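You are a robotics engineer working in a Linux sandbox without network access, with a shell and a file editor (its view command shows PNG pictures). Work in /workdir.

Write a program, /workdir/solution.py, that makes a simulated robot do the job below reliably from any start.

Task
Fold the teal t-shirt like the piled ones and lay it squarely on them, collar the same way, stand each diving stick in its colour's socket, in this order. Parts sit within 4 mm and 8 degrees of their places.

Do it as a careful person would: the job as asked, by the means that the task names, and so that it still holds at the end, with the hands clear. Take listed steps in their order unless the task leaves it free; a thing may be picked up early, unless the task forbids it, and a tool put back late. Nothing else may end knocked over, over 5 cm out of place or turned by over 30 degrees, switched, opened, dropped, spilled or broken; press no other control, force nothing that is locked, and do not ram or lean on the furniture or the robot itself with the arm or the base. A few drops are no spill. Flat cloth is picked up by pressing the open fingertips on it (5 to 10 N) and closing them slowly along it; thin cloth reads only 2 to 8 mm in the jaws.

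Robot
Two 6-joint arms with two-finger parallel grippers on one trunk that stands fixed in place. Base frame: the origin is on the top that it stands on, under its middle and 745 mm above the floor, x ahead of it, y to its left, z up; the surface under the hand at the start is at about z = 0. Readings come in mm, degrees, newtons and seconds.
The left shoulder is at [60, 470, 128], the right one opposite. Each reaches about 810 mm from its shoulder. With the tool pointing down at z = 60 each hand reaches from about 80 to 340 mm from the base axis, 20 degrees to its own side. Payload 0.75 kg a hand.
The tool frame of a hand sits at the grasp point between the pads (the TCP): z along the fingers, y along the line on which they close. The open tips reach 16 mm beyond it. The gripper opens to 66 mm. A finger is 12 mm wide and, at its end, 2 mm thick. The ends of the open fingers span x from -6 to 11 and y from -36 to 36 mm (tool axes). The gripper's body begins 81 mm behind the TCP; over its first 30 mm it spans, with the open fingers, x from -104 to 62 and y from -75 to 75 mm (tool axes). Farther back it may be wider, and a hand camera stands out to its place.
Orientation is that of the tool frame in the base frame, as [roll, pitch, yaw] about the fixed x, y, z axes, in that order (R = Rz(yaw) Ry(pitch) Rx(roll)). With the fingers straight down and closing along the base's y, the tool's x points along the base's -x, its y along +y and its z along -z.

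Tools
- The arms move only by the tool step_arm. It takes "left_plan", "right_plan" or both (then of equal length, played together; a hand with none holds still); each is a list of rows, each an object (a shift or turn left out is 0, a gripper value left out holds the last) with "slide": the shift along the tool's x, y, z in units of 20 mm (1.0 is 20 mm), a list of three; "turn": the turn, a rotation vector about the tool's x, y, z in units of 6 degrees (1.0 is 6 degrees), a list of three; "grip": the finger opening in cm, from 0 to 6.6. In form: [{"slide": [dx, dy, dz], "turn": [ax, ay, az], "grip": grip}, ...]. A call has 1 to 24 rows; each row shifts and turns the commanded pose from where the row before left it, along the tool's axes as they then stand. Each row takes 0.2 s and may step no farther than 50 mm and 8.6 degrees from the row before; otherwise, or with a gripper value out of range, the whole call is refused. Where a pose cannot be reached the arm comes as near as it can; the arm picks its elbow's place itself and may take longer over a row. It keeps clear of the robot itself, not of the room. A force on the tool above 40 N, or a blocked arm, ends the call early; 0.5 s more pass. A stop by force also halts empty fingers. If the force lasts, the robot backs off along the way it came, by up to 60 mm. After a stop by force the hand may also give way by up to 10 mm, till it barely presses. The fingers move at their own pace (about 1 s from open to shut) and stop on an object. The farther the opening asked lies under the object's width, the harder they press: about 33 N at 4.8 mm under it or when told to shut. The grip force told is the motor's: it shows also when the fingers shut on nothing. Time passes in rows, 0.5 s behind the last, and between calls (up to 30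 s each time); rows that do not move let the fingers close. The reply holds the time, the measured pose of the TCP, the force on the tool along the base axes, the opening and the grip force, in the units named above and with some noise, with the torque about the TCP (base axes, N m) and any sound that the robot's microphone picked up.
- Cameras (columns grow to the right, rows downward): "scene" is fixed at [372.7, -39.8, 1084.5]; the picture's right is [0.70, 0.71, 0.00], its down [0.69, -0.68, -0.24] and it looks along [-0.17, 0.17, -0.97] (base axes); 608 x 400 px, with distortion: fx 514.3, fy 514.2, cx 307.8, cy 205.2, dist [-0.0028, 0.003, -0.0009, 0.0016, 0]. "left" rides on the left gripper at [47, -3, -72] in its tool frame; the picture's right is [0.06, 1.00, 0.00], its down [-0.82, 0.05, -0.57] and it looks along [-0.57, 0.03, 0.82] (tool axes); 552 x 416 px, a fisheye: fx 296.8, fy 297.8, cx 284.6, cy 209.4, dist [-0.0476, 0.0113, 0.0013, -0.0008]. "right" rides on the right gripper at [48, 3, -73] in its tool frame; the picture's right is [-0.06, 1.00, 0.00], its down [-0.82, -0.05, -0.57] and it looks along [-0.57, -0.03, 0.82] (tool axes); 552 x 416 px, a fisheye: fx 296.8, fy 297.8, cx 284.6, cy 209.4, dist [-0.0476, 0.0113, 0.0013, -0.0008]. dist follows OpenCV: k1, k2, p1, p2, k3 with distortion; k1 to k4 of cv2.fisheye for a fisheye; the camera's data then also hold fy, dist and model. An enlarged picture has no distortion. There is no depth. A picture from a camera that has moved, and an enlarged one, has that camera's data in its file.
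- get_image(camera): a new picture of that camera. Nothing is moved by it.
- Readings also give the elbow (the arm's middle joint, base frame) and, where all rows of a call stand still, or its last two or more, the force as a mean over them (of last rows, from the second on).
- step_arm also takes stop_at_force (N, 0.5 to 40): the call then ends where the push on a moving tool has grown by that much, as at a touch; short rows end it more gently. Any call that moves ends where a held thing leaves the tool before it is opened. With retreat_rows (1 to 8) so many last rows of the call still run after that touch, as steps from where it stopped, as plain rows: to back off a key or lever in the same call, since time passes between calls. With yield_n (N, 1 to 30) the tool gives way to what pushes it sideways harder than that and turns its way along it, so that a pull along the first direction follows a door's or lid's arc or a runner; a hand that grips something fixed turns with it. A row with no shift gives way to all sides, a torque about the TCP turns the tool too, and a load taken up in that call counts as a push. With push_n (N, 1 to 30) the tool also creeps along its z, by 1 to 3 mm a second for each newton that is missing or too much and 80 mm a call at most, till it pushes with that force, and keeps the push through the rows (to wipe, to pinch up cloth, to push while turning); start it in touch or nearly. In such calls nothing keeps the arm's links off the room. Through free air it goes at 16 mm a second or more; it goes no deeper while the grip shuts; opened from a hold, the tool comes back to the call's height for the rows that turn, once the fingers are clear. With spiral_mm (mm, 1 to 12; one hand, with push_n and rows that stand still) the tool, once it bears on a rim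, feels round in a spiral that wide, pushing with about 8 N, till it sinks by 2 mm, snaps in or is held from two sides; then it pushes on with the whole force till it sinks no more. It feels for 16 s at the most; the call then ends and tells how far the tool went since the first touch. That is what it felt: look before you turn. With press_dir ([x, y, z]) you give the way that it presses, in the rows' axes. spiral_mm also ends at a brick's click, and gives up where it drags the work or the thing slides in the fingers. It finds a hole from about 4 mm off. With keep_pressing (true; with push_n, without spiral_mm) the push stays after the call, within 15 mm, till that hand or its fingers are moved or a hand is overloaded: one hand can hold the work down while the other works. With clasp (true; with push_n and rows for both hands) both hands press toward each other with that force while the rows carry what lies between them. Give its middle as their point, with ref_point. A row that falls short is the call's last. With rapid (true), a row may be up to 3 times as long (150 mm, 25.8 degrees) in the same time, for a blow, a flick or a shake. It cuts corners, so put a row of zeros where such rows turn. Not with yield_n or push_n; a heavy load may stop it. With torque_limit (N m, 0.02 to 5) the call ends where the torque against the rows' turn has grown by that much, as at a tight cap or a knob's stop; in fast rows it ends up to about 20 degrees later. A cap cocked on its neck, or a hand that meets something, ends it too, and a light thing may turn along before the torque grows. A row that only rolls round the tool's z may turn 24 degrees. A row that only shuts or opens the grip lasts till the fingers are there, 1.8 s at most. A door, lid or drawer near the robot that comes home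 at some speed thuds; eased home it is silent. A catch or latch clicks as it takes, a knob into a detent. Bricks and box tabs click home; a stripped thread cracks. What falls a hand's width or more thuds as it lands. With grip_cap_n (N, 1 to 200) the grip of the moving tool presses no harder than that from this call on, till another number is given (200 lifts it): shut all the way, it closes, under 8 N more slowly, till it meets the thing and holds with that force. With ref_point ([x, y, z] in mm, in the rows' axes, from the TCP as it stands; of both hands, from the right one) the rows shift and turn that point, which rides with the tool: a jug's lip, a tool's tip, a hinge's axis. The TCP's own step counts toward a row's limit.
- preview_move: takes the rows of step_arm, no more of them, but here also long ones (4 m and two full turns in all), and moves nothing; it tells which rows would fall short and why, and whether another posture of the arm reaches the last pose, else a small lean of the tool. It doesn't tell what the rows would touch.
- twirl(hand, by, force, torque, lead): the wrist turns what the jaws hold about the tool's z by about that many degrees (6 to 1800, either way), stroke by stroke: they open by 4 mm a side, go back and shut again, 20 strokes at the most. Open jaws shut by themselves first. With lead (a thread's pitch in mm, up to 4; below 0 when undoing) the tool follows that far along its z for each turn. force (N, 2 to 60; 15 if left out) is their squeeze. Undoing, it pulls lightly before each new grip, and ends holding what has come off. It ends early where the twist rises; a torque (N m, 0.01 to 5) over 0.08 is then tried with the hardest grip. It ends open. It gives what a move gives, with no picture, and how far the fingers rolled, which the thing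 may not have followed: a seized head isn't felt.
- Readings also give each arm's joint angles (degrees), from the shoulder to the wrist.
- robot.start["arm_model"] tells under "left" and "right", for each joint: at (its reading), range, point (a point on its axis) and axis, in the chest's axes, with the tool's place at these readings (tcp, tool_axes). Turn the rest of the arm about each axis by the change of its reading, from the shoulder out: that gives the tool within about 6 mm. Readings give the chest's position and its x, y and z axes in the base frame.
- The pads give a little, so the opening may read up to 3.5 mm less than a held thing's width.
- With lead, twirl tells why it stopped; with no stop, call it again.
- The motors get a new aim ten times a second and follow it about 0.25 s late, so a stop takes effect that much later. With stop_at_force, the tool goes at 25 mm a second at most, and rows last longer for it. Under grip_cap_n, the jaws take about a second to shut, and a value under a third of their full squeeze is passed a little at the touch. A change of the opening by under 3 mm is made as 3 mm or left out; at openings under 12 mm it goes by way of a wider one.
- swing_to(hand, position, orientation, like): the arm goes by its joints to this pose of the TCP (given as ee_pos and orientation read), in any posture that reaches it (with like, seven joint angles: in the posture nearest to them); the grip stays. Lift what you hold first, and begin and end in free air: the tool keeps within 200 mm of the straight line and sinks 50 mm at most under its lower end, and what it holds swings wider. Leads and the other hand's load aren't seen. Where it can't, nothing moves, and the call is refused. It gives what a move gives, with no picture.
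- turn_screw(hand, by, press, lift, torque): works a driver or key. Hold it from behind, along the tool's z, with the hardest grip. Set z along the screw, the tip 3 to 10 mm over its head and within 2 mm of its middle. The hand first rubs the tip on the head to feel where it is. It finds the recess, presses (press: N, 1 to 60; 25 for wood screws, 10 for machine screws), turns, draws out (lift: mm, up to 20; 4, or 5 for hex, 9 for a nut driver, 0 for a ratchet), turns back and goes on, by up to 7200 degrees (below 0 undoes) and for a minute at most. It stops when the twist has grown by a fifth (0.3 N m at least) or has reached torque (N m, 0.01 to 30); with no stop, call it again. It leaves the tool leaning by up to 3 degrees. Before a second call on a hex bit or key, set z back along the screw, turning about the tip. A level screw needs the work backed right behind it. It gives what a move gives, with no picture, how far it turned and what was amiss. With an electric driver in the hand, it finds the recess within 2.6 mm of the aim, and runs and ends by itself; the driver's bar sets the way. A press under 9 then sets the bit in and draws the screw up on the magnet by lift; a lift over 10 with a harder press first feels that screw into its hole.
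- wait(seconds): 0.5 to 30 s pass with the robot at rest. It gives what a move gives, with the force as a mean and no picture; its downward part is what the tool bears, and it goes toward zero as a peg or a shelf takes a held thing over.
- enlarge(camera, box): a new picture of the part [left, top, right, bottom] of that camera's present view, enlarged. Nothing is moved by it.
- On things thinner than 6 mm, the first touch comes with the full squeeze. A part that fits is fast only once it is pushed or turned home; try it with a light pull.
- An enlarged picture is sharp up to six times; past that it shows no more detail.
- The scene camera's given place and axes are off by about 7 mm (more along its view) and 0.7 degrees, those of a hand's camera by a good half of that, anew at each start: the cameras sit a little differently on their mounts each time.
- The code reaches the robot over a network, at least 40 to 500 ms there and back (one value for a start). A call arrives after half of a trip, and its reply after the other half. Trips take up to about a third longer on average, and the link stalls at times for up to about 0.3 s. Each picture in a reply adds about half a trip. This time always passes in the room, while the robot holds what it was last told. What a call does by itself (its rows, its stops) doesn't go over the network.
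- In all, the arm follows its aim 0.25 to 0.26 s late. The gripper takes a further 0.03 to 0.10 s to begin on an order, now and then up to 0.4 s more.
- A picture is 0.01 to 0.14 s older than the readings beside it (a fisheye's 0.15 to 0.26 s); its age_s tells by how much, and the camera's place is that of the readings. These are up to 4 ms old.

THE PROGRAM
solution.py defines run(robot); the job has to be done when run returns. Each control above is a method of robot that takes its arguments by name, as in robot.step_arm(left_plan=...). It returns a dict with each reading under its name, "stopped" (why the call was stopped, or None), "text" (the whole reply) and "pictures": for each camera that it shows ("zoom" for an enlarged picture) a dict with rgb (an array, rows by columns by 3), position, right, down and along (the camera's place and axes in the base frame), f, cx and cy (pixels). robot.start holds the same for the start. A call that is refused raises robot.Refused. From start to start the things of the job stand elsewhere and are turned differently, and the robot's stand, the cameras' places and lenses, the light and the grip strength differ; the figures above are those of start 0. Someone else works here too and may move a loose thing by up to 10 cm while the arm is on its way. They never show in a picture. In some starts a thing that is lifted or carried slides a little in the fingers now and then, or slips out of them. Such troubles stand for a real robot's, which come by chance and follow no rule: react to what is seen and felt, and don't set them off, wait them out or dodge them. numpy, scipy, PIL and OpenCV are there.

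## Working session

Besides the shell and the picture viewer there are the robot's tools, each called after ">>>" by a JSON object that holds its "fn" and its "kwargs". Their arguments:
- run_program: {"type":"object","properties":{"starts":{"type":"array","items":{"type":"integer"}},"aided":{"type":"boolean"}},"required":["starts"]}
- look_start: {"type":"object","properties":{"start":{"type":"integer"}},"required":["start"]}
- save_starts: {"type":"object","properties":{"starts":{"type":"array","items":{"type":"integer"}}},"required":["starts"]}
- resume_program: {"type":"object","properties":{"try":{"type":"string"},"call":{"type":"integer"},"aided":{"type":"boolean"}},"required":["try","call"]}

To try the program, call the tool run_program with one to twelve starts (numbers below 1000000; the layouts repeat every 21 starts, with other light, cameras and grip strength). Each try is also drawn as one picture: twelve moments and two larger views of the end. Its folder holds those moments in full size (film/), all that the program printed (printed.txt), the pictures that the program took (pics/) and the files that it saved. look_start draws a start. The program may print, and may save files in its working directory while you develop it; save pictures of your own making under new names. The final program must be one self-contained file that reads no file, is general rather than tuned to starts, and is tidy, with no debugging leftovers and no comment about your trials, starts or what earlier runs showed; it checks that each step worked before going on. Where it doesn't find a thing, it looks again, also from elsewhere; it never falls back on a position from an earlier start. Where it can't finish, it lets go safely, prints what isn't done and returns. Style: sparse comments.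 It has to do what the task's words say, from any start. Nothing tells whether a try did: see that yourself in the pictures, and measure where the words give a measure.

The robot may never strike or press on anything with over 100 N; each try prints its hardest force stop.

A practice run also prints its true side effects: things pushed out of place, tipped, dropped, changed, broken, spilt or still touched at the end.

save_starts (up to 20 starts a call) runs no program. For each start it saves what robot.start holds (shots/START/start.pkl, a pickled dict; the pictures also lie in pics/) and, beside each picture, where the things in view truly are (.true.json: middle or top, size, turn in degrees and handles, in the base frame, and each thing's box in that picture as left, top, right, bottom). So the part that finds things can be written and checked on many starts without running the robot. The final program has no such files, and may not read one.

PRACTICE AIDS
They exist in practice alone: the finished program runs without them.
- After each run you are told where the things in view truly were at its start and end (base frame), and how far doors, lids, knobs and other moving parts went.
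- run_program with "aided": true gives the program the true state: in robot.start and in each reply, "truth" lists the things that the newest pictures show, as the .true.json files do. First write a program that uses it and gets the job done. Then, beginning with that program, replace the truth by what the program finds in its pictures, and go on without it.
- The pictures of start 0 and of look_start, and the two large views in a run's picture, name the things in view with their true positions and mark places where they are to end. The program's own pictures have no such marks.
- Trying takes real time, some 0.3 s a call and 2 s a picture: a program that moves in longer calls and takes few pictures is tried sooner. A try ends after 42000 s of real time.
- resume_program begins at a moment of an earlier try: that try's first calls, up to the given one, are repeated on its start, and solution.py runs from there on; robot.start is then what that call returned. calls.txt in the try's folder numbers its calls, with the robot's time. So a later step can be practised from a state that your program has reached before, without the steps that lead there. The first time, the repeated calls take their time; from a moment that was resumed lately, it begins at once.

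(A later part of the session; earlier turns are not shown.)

```bash
cd /workdir/dev; cat src/f_sticks.py
```

```text
# ---------------------------------------------------------------- standing the sticks

GRIP_FROM_MIDDLE, STICK_OPENING, BORE, TIME_LIMIT = 42.0, 36.0, 10.6, 41000.0


def column(p, top, radius):
    return [vec(*(p[:2] + radius * bearing(a)), z) for z in np.arange(top, 0, -18) for a in range(0, 360, 60)]


def socket_mouth(view, colour, near, radius=45):
    """Middle of the coloured ring round a socket's empty bore; None if no such ring is near."""
    grid = Grid(near - radius, near + radius, 0.5)
    mask = coloured(view.top(grid, SOCKET_TOP)[0], colour, 0.75).astype(np.float32)
    r = np.hypot(*np.mgrid[-20:20.1:0.5, -20:20.1:0.5])
    rim, bore, beyond = (r > BORE) & (r < BORE + 3), r < BORE, (r > 18) & (r < 20)
    kernel = rim / rim.sum() - bore / bore.sum() - 0.2 * beyond / beyond.sum()
    fit = cv2.filter2D(mask, -1, kernel.astype(np.float32), borderType=cv2.BORDER_CONSTANT)
    socket_mouth.fit = fit.max()  #D
    best = grid.xy.reshape(-1, 2)[fit.argmax()]
    return grid.xy[(fit > fit.max() - 0.04) & (norm(grid.xy - best, axis=2) < 5)].mean(0) if fit.max() > 0.42 else None


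def end_of_stick(view, rim, outward):
    """Line of sight to the edge of a held stick's end, looked for round the place rim; None if it is not clear."""
    eye = view.pose()[0]
    across = unit(np.cross(outward, rim - eye))
    ahead = unit(np.cross(rim - eye, across))
    t, u = np.mgrid[-15:11:0.25, -20:20:0.25]
    rgb = view.sample(rim + t[..., None] * ahead + u[..., None] * across)[0]
    inner = (abs(t + 7.5) < 4.5) & (abs(u) < 4)
    inner &= np.ptp(rgb, axis=2) >= np.median(np.ptp(rgb[inner], axis=1))
    hue, saturation, _ = cv2.cvtColor(np.median(rgb[inner], 0)[None, None], cv2.COLOR_RGB2HSV)[0, 0]
    hsv = cv2.cvtColor(rgb, cv2.COLOR_RGB2HSV)
    like = (abs(wrap(hsv[..., 0] - hue)) < 18 - 11 * saturation) & (hsv[..., 1] > 0.6 * saturation) & (abs(u) < 16)
    like = cv2.morphologyEx(cv2.medianBlur(like.astype(np.uint8), 7), cv2.MORPH_OPEN, np.ones((1, 17)))
    over_band, over_specks = (cv2.morphologyEx(like, cv2.MORPH_CLOSE, np.ones((n, 1))) for n in (25, 9))
    labels = cv2.connectedComponents(np.where(t < -1, over_band, over_specks))[1]
    body = labels == 1 + np.bincount(labels[inner], minlength=2)[1:].argmax()
    end_of_stick.dbg = (rgb, body)  #D
    end = t[body].max(initial=-15)
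    if saturation < 0.2 or not -10 < end < 9 or not (body & (t < end - 4)).any():
        return None
    return unit(rim + ahead * end + across * u[body & (abs(t - end + 4) < 2)].mean() - eye)


def stick_in_hand(view, foot, axis):
    """Foot and direction of the held stick, fitted to where its ends show in the picture, and whether both do."""
    eye = view.pose()[0]
    across = unit(np.cross(axis, eye - foot))
    basis, lever = vec(axis, np.cross(across, axis), across), STICK_LENGTH / 2 + GRIP_FROM_MIDDLE

    def placed(x):
        lean = unit(axis + x[3:] * (0.06, 0.035) @ basis[1:])
        return foot + axis * lever + x[:3] * (6, 2.5, 2) @ basis - lean * lever, lean

    def rims(x):
        end, lean = placed(x)
        return end + basis[1] * STICK_AXIS, end + lean * STICK_LENGTH - basis[1] * STICK_AXIS

    rays = [end_of_stick(view, rim, axis * sign) for rim, sign in zip(rims(np.zeros(5)), (-1, 1))]
    stick_in_hand.ends = [ray is not None for ray in rays]  #D
    stick_in_hand.dbg = [(end_of_stick(view, rim, axis * sign), end_of_stick.dbg)[1] for rim, sign in zip(rims(np.zeros(5)), (-1, 1))]  #D
    fit = least_squares(lambda x: np.hstack([x] + [np.cross(rim - eye, ray) / 0.5 for rim, ray in zip(rims(x), rays)
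                                                   if ray is not None]), np.zeros(5))
    return *placed(fit.x), all(ray is not None for ray in rays)


class StickJob:
    """What is known of the sticks and their sockets, and the steps to stand them."""

    def __init__(self, rig, marks, pile):
        self.rig, self.arm, self.pile = rig, rig.arms["left"], pile
        self.holes = {c: p[:2] for (kind, c), p in marks.items() if kind == "socket"}
        self.lying = {c: (p[:2], vec(0, 1)) for (kind, c), p in marks.items() if kind == "stick"}
        self.standing = set()

    def obstacles(self, but, soon=()):
        points, standing = column(self.arm.shoulder, 130, 75) + column(vec(0, 0), 500, 25), self.standing.union(soon) - {but}
        for colour, p in self.holes.items():
            points += column(p, SOCKET_TOP, 15) + (column(p, STICK_LENGTH + 6, 9) if colour in standing else [])
        for colour, (p, along) in self.lying.items():
            points += [at(p + along * s + left_of(along) * w, z) for s in range(-60, 61, 12)
                       for w, z in ((-9, 8), (0, 16), (9, 8)) if colour != but]
        if self.pile is not None:
            points += [at(self.pile.place(s, w), PILE_TOP + 45) for s in np.linspace(0, PILE_LENGTH, 9)
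                       for w in np.linspace(-PILE_WIDTH / 2, PILE_WIDTH / 2, 7)]
        return vec(points)

    def note_sticks(self, view):
        lying = {c: stick for c, stick in lying_sticks(view).items() if c not in self.standing}
        self.lying.update(lying)
        return lying

    def note_sockets(self, seen):
        """The stand is rigid, so the sockets out of sight move with those that were seen."""
        both = [c for c in seen if c in self.holes]
        if both:
            old, new = (vec([places[c] for c in both]) @ (1, 1j) for places in (self.holes, seen))
            twist = np.angle(np.vdot(old - old.mean(), new - new.mean())) if len(both) > 1 else 0.0
            for colour, p in self.holes.items():
                moved = (complex(*p) - old.mean()) * np.exp(1j * twist) + new.mean()
                self.holes[colour] = vec(moved.real, moved.imag)
        self.holes.update(seen)

    def mouths(self, view, radius):
        seen = {c: socket_mouth(view, c, self.holes.get(c, self.stand()), radius) for c in STICKS if c not in self.standing}
        return {c: p for c, p in seen.items() if p is not None}

    def stand(self):
        return np.mean(list(self.holes.values()), 0) if self.holes else vec(270, 350)

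    def find_socket(self, colour):
        for roll, shift in ((0, (0, 0)), (60, (0, 0)), (0, (60, 0)), (0, (0, -110)), (0, (0, 110)), (0, (-60, 0))):
            view = look_at(self.rig, "left", at(self.holes.get(colour, self.stand()) + shift, SOCKET_TOP), 290,
                           roll=roll, lowest=200)
            seen = self.mouths(view, 150) if view is not None else {}
            self.note_sockets(seen)
            if colour in seen:
                return True
        return False

    def find_stick(self, colour):
        """Look at a lying stick from above, searching the table if it is not where it was."""
        spots = [self.lying[colour][0]] * 2 if colour in self.lying else []
        spots += [self.stand() + (90, 0), (420, 330), (420, 130), (280, 520), (400, -30), (200, 250), (200, 130),
                  (130, 330), (400, -200)]
        for i, spot in enumerate(spots):
            for _ in range(2):
                view = look_at(self.rig, "left", at(spot, STICK_AXIS), 270 if i < 2 else 340, roll=50 * (i == 1), lowest=180)
                if view is None or colour not in self.note_sticks(view):
                    break
                if norm(self.lying[colour][0] - spot) < 70:
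                    return True
                spot = self.lying[colour][0]
        return False

    def upright(self, colour, held, foot, points):
        """Clearance and tool frame of the best way to stand the held stick in its socket."""
        best = (-np.inf, None)
        for azimuth in range(-180, 180, 10):
            frame = spin("z", azimuth) @ held
            low, high = ((at(self.holes[colour], z) - frame @ foot, frame) for z in (4, 150))
            if self.arm.easy(low, -5) and self.arm.inverse(high) is not None:
                score = (min(clearance(low, points, STICK_OPENING), self.arm.room(*low), 20)
                         - np.abs(self.arm.inverse(low)[[3, 5]]).sum() / 60 - 8 * (not self.arm.easy(high, 10)))
                best = max(best, (score, frame), key=lambda option: option[0])
        return best

    def plan(self, colour):
        """Grasp near one end with the fingers leaning along the stick, so that they lean when it stands too."""
        middle, along = self.lying[colour]
        points, options = self.obstacles(colour), []
        for top, dip in itertools.product((along, -along), (45, 55, 65, 75)):
            pose = by_tips(at(middle + top * (GRIP_FROM_MIDDLE - 5), 5), aim(heading(-top), dip))
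            if self.arm.easy(pose, 10) and self.arm.easy((pose[0] + UP * 60, pose[1]), 10):
                foot = pose[1].T @ (at(middle - top * STICK_LENGTH / 2, STICK_AXIS) - pose[0])
                score, _ = self.upright(colour, aim(0, dip + 90), foot, points)
                options.append((min(score, clearance(pose, points, STICK_OPENING)) - (dip - 45) / 5, top, pose))
        self.rig.log('plan', colour, [round(o[0]) if np.isfinite(o[0]) else None for o in options])  #D
        best = max(options, key=lambda option: option[0], default=[-np.inf])
        return best[1:] if np.isfinite(best[0]) else None

    def holding(self):
        return 10 < self.rig.width("left") < 24

    def still_there(self, colour, top):
        """Whether the end of the stick that is about to be grasped shows where it was seen."""
        view, end = self.rig.look("left"), self.lying[colour][0] + top * STICK_LENGTH / 2
        shares = []
        for ahead, heights in ((0, (5, 8, 11)), (22, (0, 2, 4))):
            rgb, seen = view.sample(vec([[at(end + top * ahead + left_of(top) * w, z) for w in range(-4, 5, 2)] for z in heights]))
            shares.append((coloured(rgb, colour, 0.75) & seen).mean())
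        self.rig.log('  there', colour, vec(shares) * 100)  #D
        return shares[0] > 0.4 > shares[1]

    def pick(self, colour, wary):
        """Returns the held stick's foot and direction in the tool's axes; None if it was not taken."""
        rig, plan = self.rig, self.plan(colour)
        if plan is None:
            return None
        top, (p, frame) = plan
        rig.move(left=[(at(p, 190), frame, STICK_OPENING), (p + UP * 14, frame)])
        rig.settle(2.5, 2, left=(p + UP * 14, frame))
        rig.state('over', ['left'])  #D
        if wary and not self.still_there(colour, top):
            rig.move(left=(at(p, 170), frame))
            return None
        for _ in range(3):
            rig.step({"left": [row()] * 7}, push_n=6, press_dir=(frame.T @ -UP).tolist())
            rig.state('touch', ['left'])  #D
            if rig.tips("left")[2] < 12:
                break
        rig.grip(["left"], 0, 1)
        rig.state('shut', ['left'])  #D
        p, frame = rig.pose("left")
        level = unit(np.cross(frame[:, 1], UP))
        axis = frame.T @ level * np.sign(level[:2] @ top)
        foot = frame.T @ (at(self.lying[colour][0] - top * STICK_LENGTH / 2, rig.tips("left")[2] + 1) - p) * [1, 0, 1]
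        if not self.holding():
            rig.grip(["left"], STICK_OPENING, 1)
        rig.move(left=(at(p, 170), frame))
        rig.state('lifted', ['left'])  #D
        return (foot, axis) if self.holding() else None

    def hover(self, colour, foot, axis):
        """Hold the stick upright beside its socket and see where both are; a doubtful sight is taken anew.

        Returns the tool's frame and the stick's foot and axis; no frame if the stick has slid or the socket is lost.
        """
        rig, expected = self.rig, [(foot, axis, 7, 3)]
        for tries_left, aside in zip((4, 3, 2, 1, 0), (22, 36 + 8j, 24 - 14j, 40 - 22j, 22)):
            side = unit(vec(0, 1, 0) - axis * axis[1])
            frame = self.upright(colour, vec(np.cross(side, axis), side, axis), foot, self.obstacles(colour))[1]
            if frame is None:
                break
            here, off = rig.pose("left"), complex(*unit(frame[:2] @ (vec(-47, 0, 72) + foot))) * aside
            goal = at(self.holes[colour] + (off.real, off.imag), 142) - frame @ foot, frame
            rig.move(left=[(at(here[0], max(here[0][2], 250)), here[1]), (goal[0] + UP * 15, frame), goal])
            rig.settle(4, 2, left=goal)
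            rig.state('high', ['left'])  #D
            if not self.holding():
                break
            view, (p, now) = rig.look("left"), rig.pose("left")
            end, lean, whole = stick_in_hand(view, p + now @ foot, now @ axis)
            rig.log('  in hand', end - p - now @ foot, np.degrees(norm(lean - now @ axis)), stick_in_hand.ends)  #D
            mouth = socket_mouth(view, colour, self.holes[colour])
            mouth = socket_mouth(view, colour, self.holes[colour], 140) if mouth is None else mouth
            rig.log('  mouth', None if mouth is None else mouth - self.holes[colour], socket_mouth.fit)  #D
            if mouth is not None:
                shift, end, lean = norm(mouth - self.holes[colour]), now.T @ (end - p), now.T @ lean
                self.note_sockets({colour: mouth})
                if shift < 10 and (whole or not tries_left) and any(
                        norm(end - f) < off and np.degrees(norm(lean - a)) < tilt for f, a, off, tilt in expected):
                    return turned(np.degrees(np.cross(frame @ lean, UP))) @ frame, end, lean
                expected += [(end, lean, 2, 1)] * whole
        return None, foot, axis

    def insert(self, colour, foot, axis):
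        rig = self.rig
        for _ in range(4):
            frame, foot, axis = self.hover(colour, foot, axis)
            if frame is None:
                break
            goal = at(self.holes[colour], SOCKET_TOP + 8) - frame @ foot, frame
            rig.move(left=(goal[0] + UP * 6, frame))
            rig.settle(1.0, 3, left=goal)
            self.log_hover(colour, goal, foot)  #D
            height = rim = self.press(frame, foot)
            if rim > SOCKET_TOP - 10 and self.holding():
                rig.step({"left": [row((0, 0, 0))] * 4}, push_n=6, spiral_mm=6, press_dir=(frame.T @ -UP).tolist())
                rig.log('  spiral', rig.last['text'][-420:].replace('\n', ' '))  #D
                height = self.press(frame, foot)
            if not self.holding():
                return False
            p, now = rig.pose("left")
            if height < 17 and norm((p + now @ foot)[:2] - self.holes[colour]) < 9.5:
                rig.grip(["left"], STICK_OPENING, 1)
                rig.move(left=[(p - now[:, 2] * 40 + UP * 10, now), (at(p - now[:, 2] * 50, 220), now)])
                return True
            if height > SOCKET_TOP - 10:
                # The height of the touch tells how far along the line of sight the foot really is.
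                sight = foot - (47, 0, -72)
                foot = foot - sight / (frame @ sight)[2] * np.clip(rim - SOCKET_TOP, -8, 8)
            rig.move(left=(p + UP * 60, now))
        self.lay_down(colour)
        return False

    def log_hover(self, colour, goal, foot):  #D
        rig = self.rig  #D
        if not rig.truth: return  #D
        rig.look('left')  #D
        SOCK = {'purple': (-50, -25), 'green': (-50, 25), 'pink': (0, -25), 'yellow': (0, 25), 'blue': (50, -25), 'red': (50, 25)}  #D
        st, t = rig.truth['diving stick stand'], rig.truth[colour + ' diving stick']  #D
        p, now = rig.pose('left')  #D
        rig.log('  low', 'off', (p + now @ foot) - at(self.holes[colour], SOCKET_TOP), 'TRUE', t['centre'][:2] - vec(st['centre'][:2]) - spin('z', wrap(st['yaw'], 90))[:2, :2] @ SOCK[colour], t['foot_top_z'][0] - 36, 'tilt', t['tilt'], 'cam', unit((now @ (vec(47, 0, -72) - foot))[:2]))  #D

    def press(self, frame, foot):
        """Press the held stick gently down till it sinks no more; returns the height of its foot."""
        height = np.inf
        for _ in range(5):
            self.rig.step({"left": [row()] * 8}, push_n=5, press_dir=(frame.T @ -UP).tolist())
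            p, now = self.rig.pose("left")
            before, height = height, (p + now @ foot)[2]
            self.rig.log('  pressed', height, 'xy', (p + now @ foot)[:2], self.rig.force('left'), self.rig.width('left'))  #D
            if height < 9 or height > before - 2:
                break
        return height

    def lay_down(self, colour):
        """Put a stick that is still in the hand back where it lay."""
        rig = self.rig
        plan = self.plan(colour) if self.holding() else None
        if plan is not None:
            p, frame = plan[1]
            here = rig.pose("left")
            rig.move(left=[(at(here[0], 260), here[1]), (at(p, 200), frame), (p + UP * 25, frame)])
            rig.step({"left": [row()] * 12}, push_n=3, press_dir=(frame.T @ -UP).tolist())
            rig.grip(["left"], STICK_OPENING, 1)
            rig.move(left=(at(p, 190), frame))

    def check(self):
        """Forget the sticks whose tops do not show above their sockets."""
        unseen = set(self.standing)
        for roll in (0, 60, -60):
            view = look_at(self.rig, "left", at(self.stand(), 100), 230, roll=roll, lowest=220) if unseen else None
            for colour in list(unseen) if view is not None else []:
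                grid = Grid(self.holes[colour] - 14, self.holes[colour] + 14, 1)
                mask, disc = coloured(view.top(grid, STICK_LENGTH + 6)[0], colour, 0.75), grid.disc(10)
                cover = cv2.filter2D(mask.astype(np.float32), -1, disc / disc.sum())[5:-5, 5:-5].max()
                self.rig.log('check', colour, float(cover) * 100)  #D
                if cover > 0.9:
                    unseen.remove(colour)
        self.standing -= unseen

    def stand_up(self, colour):
        for tries_left in (2, 1, 0):
            known = colour in self.holes and tries_left == 2
            if not (known or self.find_socket(colour)) or not self.find_stick(colour):
                return
            held = self.pick(colour, wary=tries_left > 0)
            if held is not None and self.insert(colour, *held):
                self.standing.add(colour)
                self.lying.pop(colour)
                return

    def order(self):
        """The sticks yet to be stood; the sockets that are easiest to get at between other sticks come last."""
        p, frame = by_tips((5 - GRIP_FROM_MIDDLE, 0, 5), aim(0, 45))
        foot = frame.T @ (vec(STICK_LENGTH / 2, 0, STICK_AXIS) - p)
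        todo, order = [c for c in STICKS if c not in self.standing], []
        while todo:
            scores = [self.upright(c, aim(0, 135), foot, self.obstacles(c, todo))[0] if c in self.holes else 0 for c in todo]
            self.rig.log('order', todo, vec(scores))  #D
            order.insert(0, todo.pop(np.argmax(scores)))
        return order

    def run(self):
        for _ in range(3):
            for colour in self.order():
                if time.time() < self.rig.started + TIME_LIMIT:
                    self.stand_up(colour)
            self.check()
            if len(self.standing) == len(STICKS):
                return
        raise Trouble("not standing in their sockets: the " + ", ".join(set(STICKS) - self.standing) + " stick")
```

```bash
cd /workdir/dev; cat src/a_core.py
```

```text
"""Fold the teal t-shirt onto the pile, then stand the diving sticks in their sockets.

Lengths are in mm, angles in degrees, places in the robot's base frame.
"""
import itertools
import time

import cv2
import numpy as np
from scipy.ndimage import map_coordinates
from scipy.optimize import least_squares
from scipy.spatial.distance import cdist
from scipy.spatial.transform import Rotation
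import os, pickle  #D


class Trouble(Exception):
    """A step that could not be carried out."""


# ---------------------------------------------------------------- geometry

def vec(*v):
    return np.array(v[0] if len(v) == 1 else v, float)


UP = vec(0, 0, 1)
TOOL = vec([[0, 0, 1], [0, 1, 0], [-1, 0, 0]])
TIP = 16.0
norm = np.linalg.norm


def unit(v):
    return vec(v) / (norm(v) + 1e-12)


def at(p, z):
    return vec(p[0], p[1], z)


def heading(v):
    return np.degrees(np.arctan2(v[1], v[0]))


def bearing(angle):
    return vec(np.cos(np.radians(angle)), np.sin(np.radians(angle)))


def left_of(v):
    return vec(-v[1], v[0])


def wrap(angle, period=360):
    return (angle + period / 2) % period - period / 2


def spin(axis, angle):
    c, s = np.cos(np.radians(angle)), np.sin(np.radians(angle))
    if axis == "x":
        return np.array([[1, 0, 0], [0, c, -s], [0, s, c]])
    if axis == "y":
        return np.array([[c, 0, s], [0, 1, 0], [-s, 0, c]])
    return np.array([[c, -s, 0], [s, c, 0], [0, 0, 1]])


def turned(rotvec):
    return cv2.Rodrigues(np.radians(rotvec))[0]


def turn_between(a, b):
    """Rotation vector from frame a to frame b, in the axes of a."""
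    return np.degrees(cv2.Rodrigues(a.T @ b)[0].ravel())


def aim(azimuth, dip, roll=0.0):
    """Tool frame pointing to an azimuth and below level; at roll 0 the camera is underneath."""
    return spin("z", azimuth) @ spin("y", dip) @ spin("x", roll) @ TOOL


def blend(a, b, t):
    return a[0] + (b[0] - a[0]) * t, a[1] @ turned(turn_between(a[1], b[1]) * t)


def along_path(poses, t):
    i = min(int(t * (len(poses) - 1)), len(poses) - 2)
    return blend(poses[i], poses[i + 1], t * (len(poses) - 1) - i)


def by_tips(tips, frame):
    return vec(tips) - frame[:, 2] * TIP, frame


def tips_of(pose):
    return pose[0] + pose[1][:, 2] * TIP


class Frame:
    """A place and a direction on the table; s runs along the direction and w to its left."""

    def __init__(self, origin, angle):
        self.origin, self.angle = vec(origin[:2]), float(angle)
        self.axes = vec(bearing(angle), bearing(angle + 90))

    def place(self, s, w):
        return self.origin + vec(s, w) @ self.axes

    def places(self, points):
        return self.origin + vec(points) @ self.axes

    def local(self, points):
        return (vec(points)[..., :2] - self.origin) @ self.axes.T


# ---------------------------------------------------------------- arms

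def clearance(pose, points, opening):
    """Least distance of the points from the gripper's body and fingers."""
    x, y, z = ((points - pose[0]) @ pose[1]).T
    y, back = np.abs(y), np.clip(-z + TIP, 0, 97) / 97
    body = np.maximum.reduce([-104 - x, x - 62, y - 75, z + 81, -260 - z])
    camera = np.maximum.reduce([np.abs(x - 47) - 18, y - 20, np.abs(z + 76) - 16])
    fingers = np.maximum.reduce([np.abs(x - 2) - 9 - 16 * back, y - opening / 2 - 3 - 40 * back,
                                 opening / 2 - 8 - y, z - TIP, -81 - z])
    return min(body.min(), camera.min(), fingers.min() + 8)


HULL = vec([(x, y, z) for z in (-81, -125) for x in (-104, -50, 5, 62) for y in (-75, -38, 0, 38, 75)
            if x in (-104, 62) or abs(y) == 75]
           + [(x * i + 2, y * j, z) for x, y, z in ((10, 32, -20), (15, 50, -55), (50, 50, -200))
              for i in (1, -1) for j in (1, -1)] + [(65, 20, -64), (65, -20, -64)])


def hull_of(places, frames):
    return places[..., None, :] + HULL @ np.swapaxes(frames, -1, -2)


class Arm:
    """Kinematics of one arm. `error` holds its joint offsets and its camera's mounting error."""

    UPPER, FORE, HAND, BEND = 305.9, 300.0, 199.7, 11.3
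    LOW = vec(-172, -101, 6, -172, -101, -172)
    HIGH = vec(172, 67, 174, 172, 122, 172)
    LEEWAY = sorted(itertools.product(range(-60, 61, 4), range(-80, 81, 10)), key=lambda o: abs(o[0]) + abs(o[1]))

    def __init__(self, name, start):
        self.name = name
        self.shoulder = vec(start["chest position"]) + start["arm_model"][name]["point"][1]
        self.mirror = np.diag([1.0, -1.0 if name == "left" else 1.0, 1.0])
        self.error = np.zeros(12)

    def forward(self, q):
        base, lean = spin("z", q[0]), np.radians(q[1] + self.BEND)
        fore = base @ spin("y", q[1] + q[2] - 90)
        frame = fore @ spin("x", q[3]) @ spin("y", q[4]) @ spin("x", q[5]) @ TOOL
        p = base @ vec(np.sin(lean), 0, np.cos(lean)) * self.UPPER
        p += fore[:, 0] * self.FORE + frame[:, 2] * self.HAND
        return self.shoulder + self.mirror @ p, self.mirror @ frame @ self.mirror

    def solve(self, places, frames):
        """Joint angles of stacked poses with the wrist bent either way, and which of these are in range."""
        frames = self.mirror @ frames @ self.mirror
        x, y, z = ((places - self.shoulder) @ self.mirror - frames[..., 2] * self.HAND).T
        r, waist = np.hypot(x, y), np.arctan2(y, x)
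        d = np.hypot(r, z)
        lean = np.arctan2(r, z) - np.arccos(np.clip(
            (self.UPPER ** 2 + d * d - self.FORE ** 2) / (2 * self.UPPER * d), -1, 1))
        rise = np.arctan2(z - self.UPPER * np.cos(lean), r - self.UPPER * np.sin(lean))
        cw, sw, cr, sr = np.cos(waist), np.sin(waist), np.cos(rise), np.sin(rise)
        fore = vec([[cw * cr, sw * cr, sr], [-sw, cw, 0 * r], [-cw * sr, -sw * sr, cr]]).transpose(2, 0, 1)
        m = (fore @ frames @ TOOL.T).transpose(1, 2, 0)
        lean -= np.radians(self.BEND)
        q = np.degrees([[waist, lean, np.pi / 2 - lean - rise, np.arctan2(s * m[1, 0], -s * m[2, 0]),
                         s * np.arccos(np.clip(m[0, 0], -1, 1)), np.arctan2(s * m[0, 1], s * m[0, 2])]
                        for s in (1, -1)]).transpose(0, 2, 1)
        return q, ((q >= self.LOW) & (q <= self.HIGH)).all(2) & (110 < d) & (d < self.UPPER + self.FORE - 9) & (r > 60)

    def inverse(self, pose, near=np.zeros(6)):
        q, ok = self.solve(pose[0][None], pose[1][None])
        return min(q[ok], key=lambda q: np.abs(q - near)[3:] @ [2, 1, 1], default=None)

    def shifted(self, pose, q, offsets):
        """A pose that rides on the tool at joint angles q, once these are changed by offsets."""
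        (p0, f0), (p1, f1) = self.forward(q), self.forward(q + offsets)
        return p1 + f1 @ f0.T @ (pose[0] - p0), f1 @ f0.T @ pose[1]

    def toward(self, p):
        return heading(vec(p[:2]) - self.shoulder[:2])

    def distance(self, p):
        return norm(vec(p[:2]) - self.shoulder[:2])

    def comfortable(self, places, frames):
        """Joint angles of stacked poses, and which of them leave some room at every joint."""
        q, ok = self.solve(places, frames)
        plain = np.abs(q[..., 3]).argmin(0), np.arange(len(places))
        q, ok = q[plain], ok[plain]
        _, _, elbow, roll, bend, twist = np.abs(q).T
        return q, ok & (elbow < 166) & (bend < 118) & (twist < 160) & ((bend > 18) | (roll < 8))

    def room(self, places, frames):
        """How far the hand and the forearm keep from the mast, and the hand from the arm's own foot."""
        hull = hull_of(places, frames)
        mast = norm(hull[..., :2], axis=-1) - np.where(hull[..., 2] < 130, 48, 22)
        foot = norm(hull[..., :2] - self.shoulder[:2], axis=-1) - np.where(hull[..., 2] < 200, 62, 0)
        tips, body = ((places + frames[..., 2] * z - at(self.shoulder, 0))[..., None, :] for z in (TIP, -100))
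        spare = np.minimum(norm(body[..., :2], axis=-1) - 170 - np.minimum(norm((tips - body)[..., :2], axis=-1) / 2, 27),
                           norm(tips[..., :2], axis=-1) - 145)
        low = 8 + 2 * spare + 3 * np.maximum(body[..., 2] - 155, 0)
        wrist = (places - frames[..., 2] * self.HAND - self.shoulder)[..., None, :2]
        forearm = norm(self.shoulder[:2] + wrist * np.linspace(0.6, 1, 11)[:, None], axis=-1) - 60
        return np.concatenate([mast, foot, low, forearm], -1).min(-1)

    def easy(self, pose, room=40):
        q, ok = self.comfortable(pose[0][None], pose[1][None])
        return ok[0] and q[0, 0] < 88 and self.room(*pose) > room

    def reaches(self, pose):
        out = at(bearing(self.toward(pose[0])), 0)
        return self.inverse((pose[0] - out * 10, pose[1])) is not None and self.room(pose[0] + out * 10, pose[1]) > 0

    def nearest(self, pose, near):
        """The pose itself or, out of reach, one that leans and shifts as little as it must; and its joints."""
        out = at(bearing(self.toward(pose[0])), 0)
        for lean, shift in self.LEEWAY:
            option = pose[0] + out * shift, turned(np.cross(UP, out) * lean) @ pose[1]
            q = self.inverse(option, near)
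            if q is not None:
                return option, q
        raise Trouble(f"the {self.name} hand cannot reach {pose[0].round()}")

    def route(self, q, start, end):
        """Poses from start to end: straight where the joints and the mast allow it, else in a bow or by the joints."""
        steps = np.linspace(0, 1, int(4 + norm(end[0] - start[0]) / 20 + norm(turn_between(start[1], end[1])) / 5))[1:]
        places, frames = (vec(part) for part in zip(*(blend(start, end, t) for t in steps)))
        needed = min(30, self.room(*start) - 4, self.room(*end) - 4)
        for bow in (0, 50, 100, 150):
            bowed = places + np.outer(np.sin(steps * np.pi), (bow, 0, 0))
            if self.room(bowed, frames).min() < needed:
                continue
            now = q
            for i, (options, ok) in enumerate(zip(*(np.swapaxes(a, 0, 1) for a in self.solve(bowed, frames)))):
                step = min(options[ok], key=lambda o: np.abs(o - now).max(), default=None)
                if step is not None and (np.abs(step - now).max() < 30 or max(abs(now[4]), abs(step[4])) < 12):
                    now = step
                elif i > 1:
                    break
            else:
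                return list(zip(bowed, frames)), now
        goal = self.nearest(end, q)[1]
        return [self.forward(q + (goal - q) * t) for t in np.linspace(0, 1, 31)[1:]], goal


# ---------------------------------------------------------------- pictures

WOOD = vec(155, 125, 90)
COLOURS = {  # hue range, least saturation
    "pink": (315, 352, 0.33), "red": (354, 373, 0.55), "yellow": (38, 62, 0.60),
    "green": (85, 145, 0.33), "blue": (215, 245, 0.35), "purple": (255, 300, 0.35),
    "teal": (160, 208, 0.27),
}
FINGER = vec([3, 30, 19], [12, 30, 19], [12, 38, 19], [18, 80, -45], [-20, 85, -81], [-20, 33, -65], [-8, 30, 0])


class Grid:
    """A top view's raster: rows run along x, columns along y."""

    def __init__(self, low, high, step):
        self.low, self.step = vec(low[:2]), step
        self.xy = np.stack(np.meshgrid(np.arange(low[0], high[0], step), np.arange(low[1], high[1], step),
                                       indexing="ij"), -1)
        self.shape = self.xy.shape[:2]

    def places(self, pixels):
        return self.low + vec(pixels).reshape(-1, 2)[:, ::-1] * self.step

    def pixels(self, places):
        return (((vec(places)[..., :2] - self.low) / self.step)[..., ::-1]).round().astype(np.int32)

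    def fill(self, polygon):
        return cv2.fillPoly(np.zeros(self.shape, np.uint8), [self.pixels(polygon)], 1) > 0

    def disc(self, diameter):
        return cv2.getStructuringElement(cv2.MORPH_ELLIPSE, (int(diameter / self.step) | 1,) * 2)

    def outlines(self, mask):
        found = cv2.findContours(mask.astype(np.uint8), cv2.RETR_EXTERNAL, cv2.CHAIN_APPROX_NONE)[0]
        return [self.places(c) for c in sorted(found, key=cv2.contourArea, reverse=True)]


class View:
    """A hand camera's picture, with the fingers masked out."""

    def __init__(self, picture, arm, q, tool, opening=66):
        self.picture, self.arm, self.q = picture, arm, q
        self.given = vec(picture["position"]), np.column_stack([picture[k] for k in ("right", "down", "along")])
        self.clear = np.zeros(picture["rgb"].shape[:2], np.uint8)
        cv2.circle(self.clear, (round(picture["cx"]), round(picture["cy"])), round(picture["f"]), 1, -1)
        self.clear[[0, -1]] = self.clear[:, [0, -1]] = 0
        edge = np.vstack([np.linspace(a, b, 8) for a, b in zip(FINGER, np.roll(FINGER, -1, 0))])
        edge[:, 1] -= (66 - opening) / 2
        for side in (1, -1):
            outline = self.pixels(tool[0] + (edge * [1, side, 1]) @ tool[1].T, self.given)
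            cv2.fillPoly(self.clear, [outline.round().astype(np.int32)], 0)
        self.rgb = picture["rgb"].astype(np.float32)

    def pose(self, error=None):
        error = self.arm.error if error is None else error
        p, frame = self.arm.shifted(self.given, self.q, error[:6])
        return p + frame @ error[6:9], frame @ turned(error[9:])

    def pixels(self, points, pose=None):
        p, frame = pose or self.pose()
        x, y, z = ((vec(points).reshape(-1, 3) - p) @ frame).T
        r = np.hypot(x, y) + 1e-9
        angle = np.minimum(np.arctan2(r, z), 1.7)
        scale = angle * np.polyval([*self.picture["dist"][3::-1], 1], angle ** 2) / r
        return np.column_stack([x * scale * self.picture["f"] + self.picture["cx"],
                                y * scale * self.picture["fy"] + self.picture["cy"]])

    def sample(self, points):
        """The colours seen at a raster of places, and which of them are in sight."""
        uv = self.pixels(points).astype(np.float32).reshape(*points.shape[:2], 2)
        return (cv2.remap(self.rgb, uv, None, cv2.INTER_LINEAR),
                cv2.remap(self.clear, uv, None, cv2.INTER_NEAREST) > 0)

    def top(self, grid, z):
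        return self.sample(np.dstack([grid.xy, np.full(grid.shape, z)]))

    def balance(self, gain):
        """White-balance on the table's wood, or with the given gain where little of it shows."""
        rgb, seen = self.top(Grid((120, -700), (500, 600), 10), 0)
        hue, saturation, value = cv2.cvtColor(rgb, cv2.COLOR_RGB2HSV).transpose(2, 0, 1)
        wood = seen & (np.abs(hue - 32) < 12) & (np.abs(saturation - 0.42) < 0.2) & (value > 20) & (value < 250)
        if wood.sum() > 300:
            gain = WOOD / np.median(rgb[wood], 0)
        self.rgb = (self.rgb * gain).astype(np.float32)
        return gain


def coloured(rgb, name, strictness=1.0):
    hue, saturation, value = cv2.cvtColor(rgb, cv2.COLOR_RGB2HSV).transpose(2, 0, 1)
    low, high, least = COLOURS[name]
    return ((hue - low) % 360 < high - low) & (saturation > least * strictness) & (value > 22)


def tidy(mask, grid, specks, gaps):
    mask = cv2.morphologyEx(mask.astype(np.uint8), cv2.MORPH_OPEN, grid.disc(specks))
    return cv2.morphologyEx(mask, cv2.MORPH_CLOSE, grid.disc(gaps)) > 0


def measure(outline):
    """Middle, long direction, length, width and area of an outline's convex hull."""
    hull = cv2.convexHull(outline.astype(np.float32))
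    m = cv2.moments(hull)
    if m["m00"] < 1:
        return outline[0], vec(1, 0), 0.0, 0.0, 0.0
    along = bearing(heading((m["mu20"] - m["mu02"], 2 * m["mu11"])) / 2)
    return (vec(m["m10"], m["m01"]) / m["m00"], along, np.ptp(outline @ along),
            np.ptp(outline @ left_of(along)), m["m00"])


# ---------------------------------------------------------------- robot

class Rig:
    """Moves the hands and takes pictures. Poses are true ones, corrected by the arms' calibration."""

    def __init__(self, robot):
        self.robot, self.last, self.started = robot, robot.start, time.time()
        self.arms = {name: Arm(name, robot.start) for name in ("left", "right")}
        self.gain = {name: np.ones(3) for name in self.arms}
        self.calls, self.t0, self.truth = 0, time.time(), {t['name']: t for t in robot.start.get('truth', [])}  #D

    def log(self, *a):  #D
        with open('log.txt', 'a') as f:  #D
            print(f'[{self.calls} t={self.last["t"]} r={time.time() - self.t0:.0f}]', *[np.round(x, 1).tolist() if isinstance(x, (np.ndarray, float)) else x for x in a], file=f)  #D

    def state(self, tag, hands=('left', 'right')):  #D
        self.log(tag, *[f"{h[0]}:{tips_of(self.pose(h)).round().astype(int).tolist()} F{self.force(h).round().astype(int).tolist()} w{self.width(h)} g{self.last[h + '_grasp_force']}" for h in hands], (self.last['stopped'] or '')[:200])  #D

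    def joints(self, hand):
        return np.delete(vec(self.last[hand + "_joint angles"]), 2)

    def read_pose(self, hand):
        roll, pitch, yaw = self.last[hand + "_orientation"]
        return vec(self.last[hand + "_ee_pos"]), spin("z", yaw) @ spin("y", pitch) @ spin("x", roll)

    def pose(self, hand):
        arm = self.arms[hand]
        return arm.shifted(self.read_pose(hand), self.joints(hand), arm.error[:6])

    def tips(self, hand):
        return tips_of(self.pose(hand))

    def width(self, hand):
        return self.last[hand + "_width"]

    def force(self, hand):
        return vec(self.last[hand + "_contact_force"])

    def step(self, plans, **options):
        """Play rows; tells whether they ran to their end."""
        self.last = self.robot.step_arm(**{hand + "_plan": rows for hand, rows in plans.items()}, **options)
        self.calls += 1  #D
        self.truth.update({t['name']: t for t in self.last.get('truth', [])})  #D
        if self.last["stopped"]: self.state('STOP', plans)  #D
        return not self.last["stopped"]

    def move(self, left=None, right=None, stride=47, rest=0):
        """Take the hands, in step, through their waypoints (place, frame[, opening]); tells whether they got there."""
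        ways = {h: w if isinstance(w, list) else [w] for h, w in (("left", left), ("right", right)) if w is not None}
        if not ways:
            return True
        for hand in ways:
            self.unlock(hand)
        start, tracks, openings, share = {h: self.read_pose(h) for h in ways}, {}, {}, np.linspace(0, 1, 25)[1:]
        for hand, points in ways.items():
            arm, q, track = self.arms[hand], self.joints(hand), [start[hand]]
            for point in points:
                end, goal = arm.nearest(point[:2], q)
                if norm(end[0] - point[0]) + norm(turn_between(end[1], point[1])) > 5: self.log('   nudged', hand, point[0], end[0], norm(turn_between(end[1], point[1])))  #D
                path, q = arm.route(q, track[-1], arm.shifted(end, goal, -arm.error[:6]))
                track += [along_path(track[-1:] + path, t) for t in share]
            tracks[hand], openings[hand] = track, [point[2:] for point in points]
        cost = np.max([[max(norm(a[0] - b[0]) / stride, norm(turn_between(a[1], b[1])) / 8.0, 1e-5)
                        for a, b in zip(track, track[1:])] for track in tracks.values()], 0)
        spent = np.r_[0, np.cumsum(cost)]
        times = np.interp(np.linspace(0, spent[-1], int(spent[-1]) + 2)[1:], spent, np.linspace(0, 1, len(spent)))
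        plans = {}
        for hand, track in tracks.items():
            poses = [start[hand]] + [along_path(track, t) for t in times]
            plans[hand] = [row(a[1].T @ (b[0] - a[0]), turn_between(a[1], b[1]),
                               *openings[hand][int(t * len(openings[hand]) - 1e-6)])
                           for a, b, t in zip(poses, poses[1:], times)] + [row()] * rest
        for i in range(0, len(times) + rest, 24):
            done, t = self.step({hand: rows[i:i + 24] for hand, rows in plans.items()}), times[min(i + 23, len(times) - 1)]
            if not done or any(norm(self.read_pose(h)[0] - along_path(track, t)[0]) > 55 for h, track in tracks.items()):
                self.log('SHORT', i, len(times), [(self.read_pose(h)[0] - along_path(track, t)[0]).round().tolist() for h, track in tracks.items()], self.last.get('text', '')[:900].replace('\n', ' '))  #D
                return False
        return True

    def unlock(self, hand):
        """An elbow that has snapped straight only comes free in a move by the joints."""
        arm, q = self.arms[hand], self.joints(hand)
        if q[2] < arm.BEND - 3:
            self.log('UNLOCK', hand, q)  #D
            q[1:3] = q[1] - 35, 55
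            place, frame = arm.forward(q)
            self.last = self.robot.swing_to(hand=hand, position=place.tolist(), like=np.insert(q, 2, 0).tolist(),
                                            orientation=Rotation.from_matrix(frame).as_euler("xyz", True).tolist())

    def settle(self, tolerance, tries, **goals):
        """Make up for the joints' sag and friction."""
        for _ in range(tries):
            off = {h: goal[:2] for h, goal in goals.items() if norm(self.pose(h)[0] - goal[0]) > tolerance}
            if not off or not self.move(**off):
                break

    def grip(self, hands, opening, rows=3):
        return self.step({h: [row(opening=opening)] * rows for h in hands})

    def look(self, hand):
        r = self.robot.get_image(camera=hand)  #D
        self.calls += 1  #D
        self.truth.update({t['name']: t for t in r.get('truth', [])})  #D
        picture = r["pictures"][hand]  #D
        picture = self.robot.get_image(camera=hand)["pictures"][hand]  #F
        view = View(picture, self.arms[hand], self.joints(hand), self.read_pose(hand), self.width(hand))
        self.gain[hand] = view.balance(self.gain[hand])
        pickle.dump((picture, hand, self.joints(hand), self.read_pose(hand), self.arms[hand].error, self.gain[hand], self.truth, self.width(hand)), open(f'v{self.calls:03d}.pkl', 'wb'))  #D
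        return view


def row(slide=(0, 0, 0.02), turn=(0, 0, 0), opening=None):
    step = {"slide": [float(x) / 20 for x in slide], "turn": [float(x) / 6 for x in turn]}
    return step if opening is None else {**step, "grip": float(opening) / 10}


def viewing_pose(arm, target, distance, swing=0.0, slant=0.0, roll=0.0):
    """Tool pose that has the target in the part of the picture that the fingers leave free.

    The line of sight leans by slant from the vertical, away from the shoulder turned by swing.
    """
    azimuth = arm.toward(target) + swing
    sight = aim(azimuth, 90 - slant, roll)
    frame = sight @ spin("y", 15)
    return vec(target) - sight[:, 2] * distance - frame @ vec(47, 0, -72), frame
```

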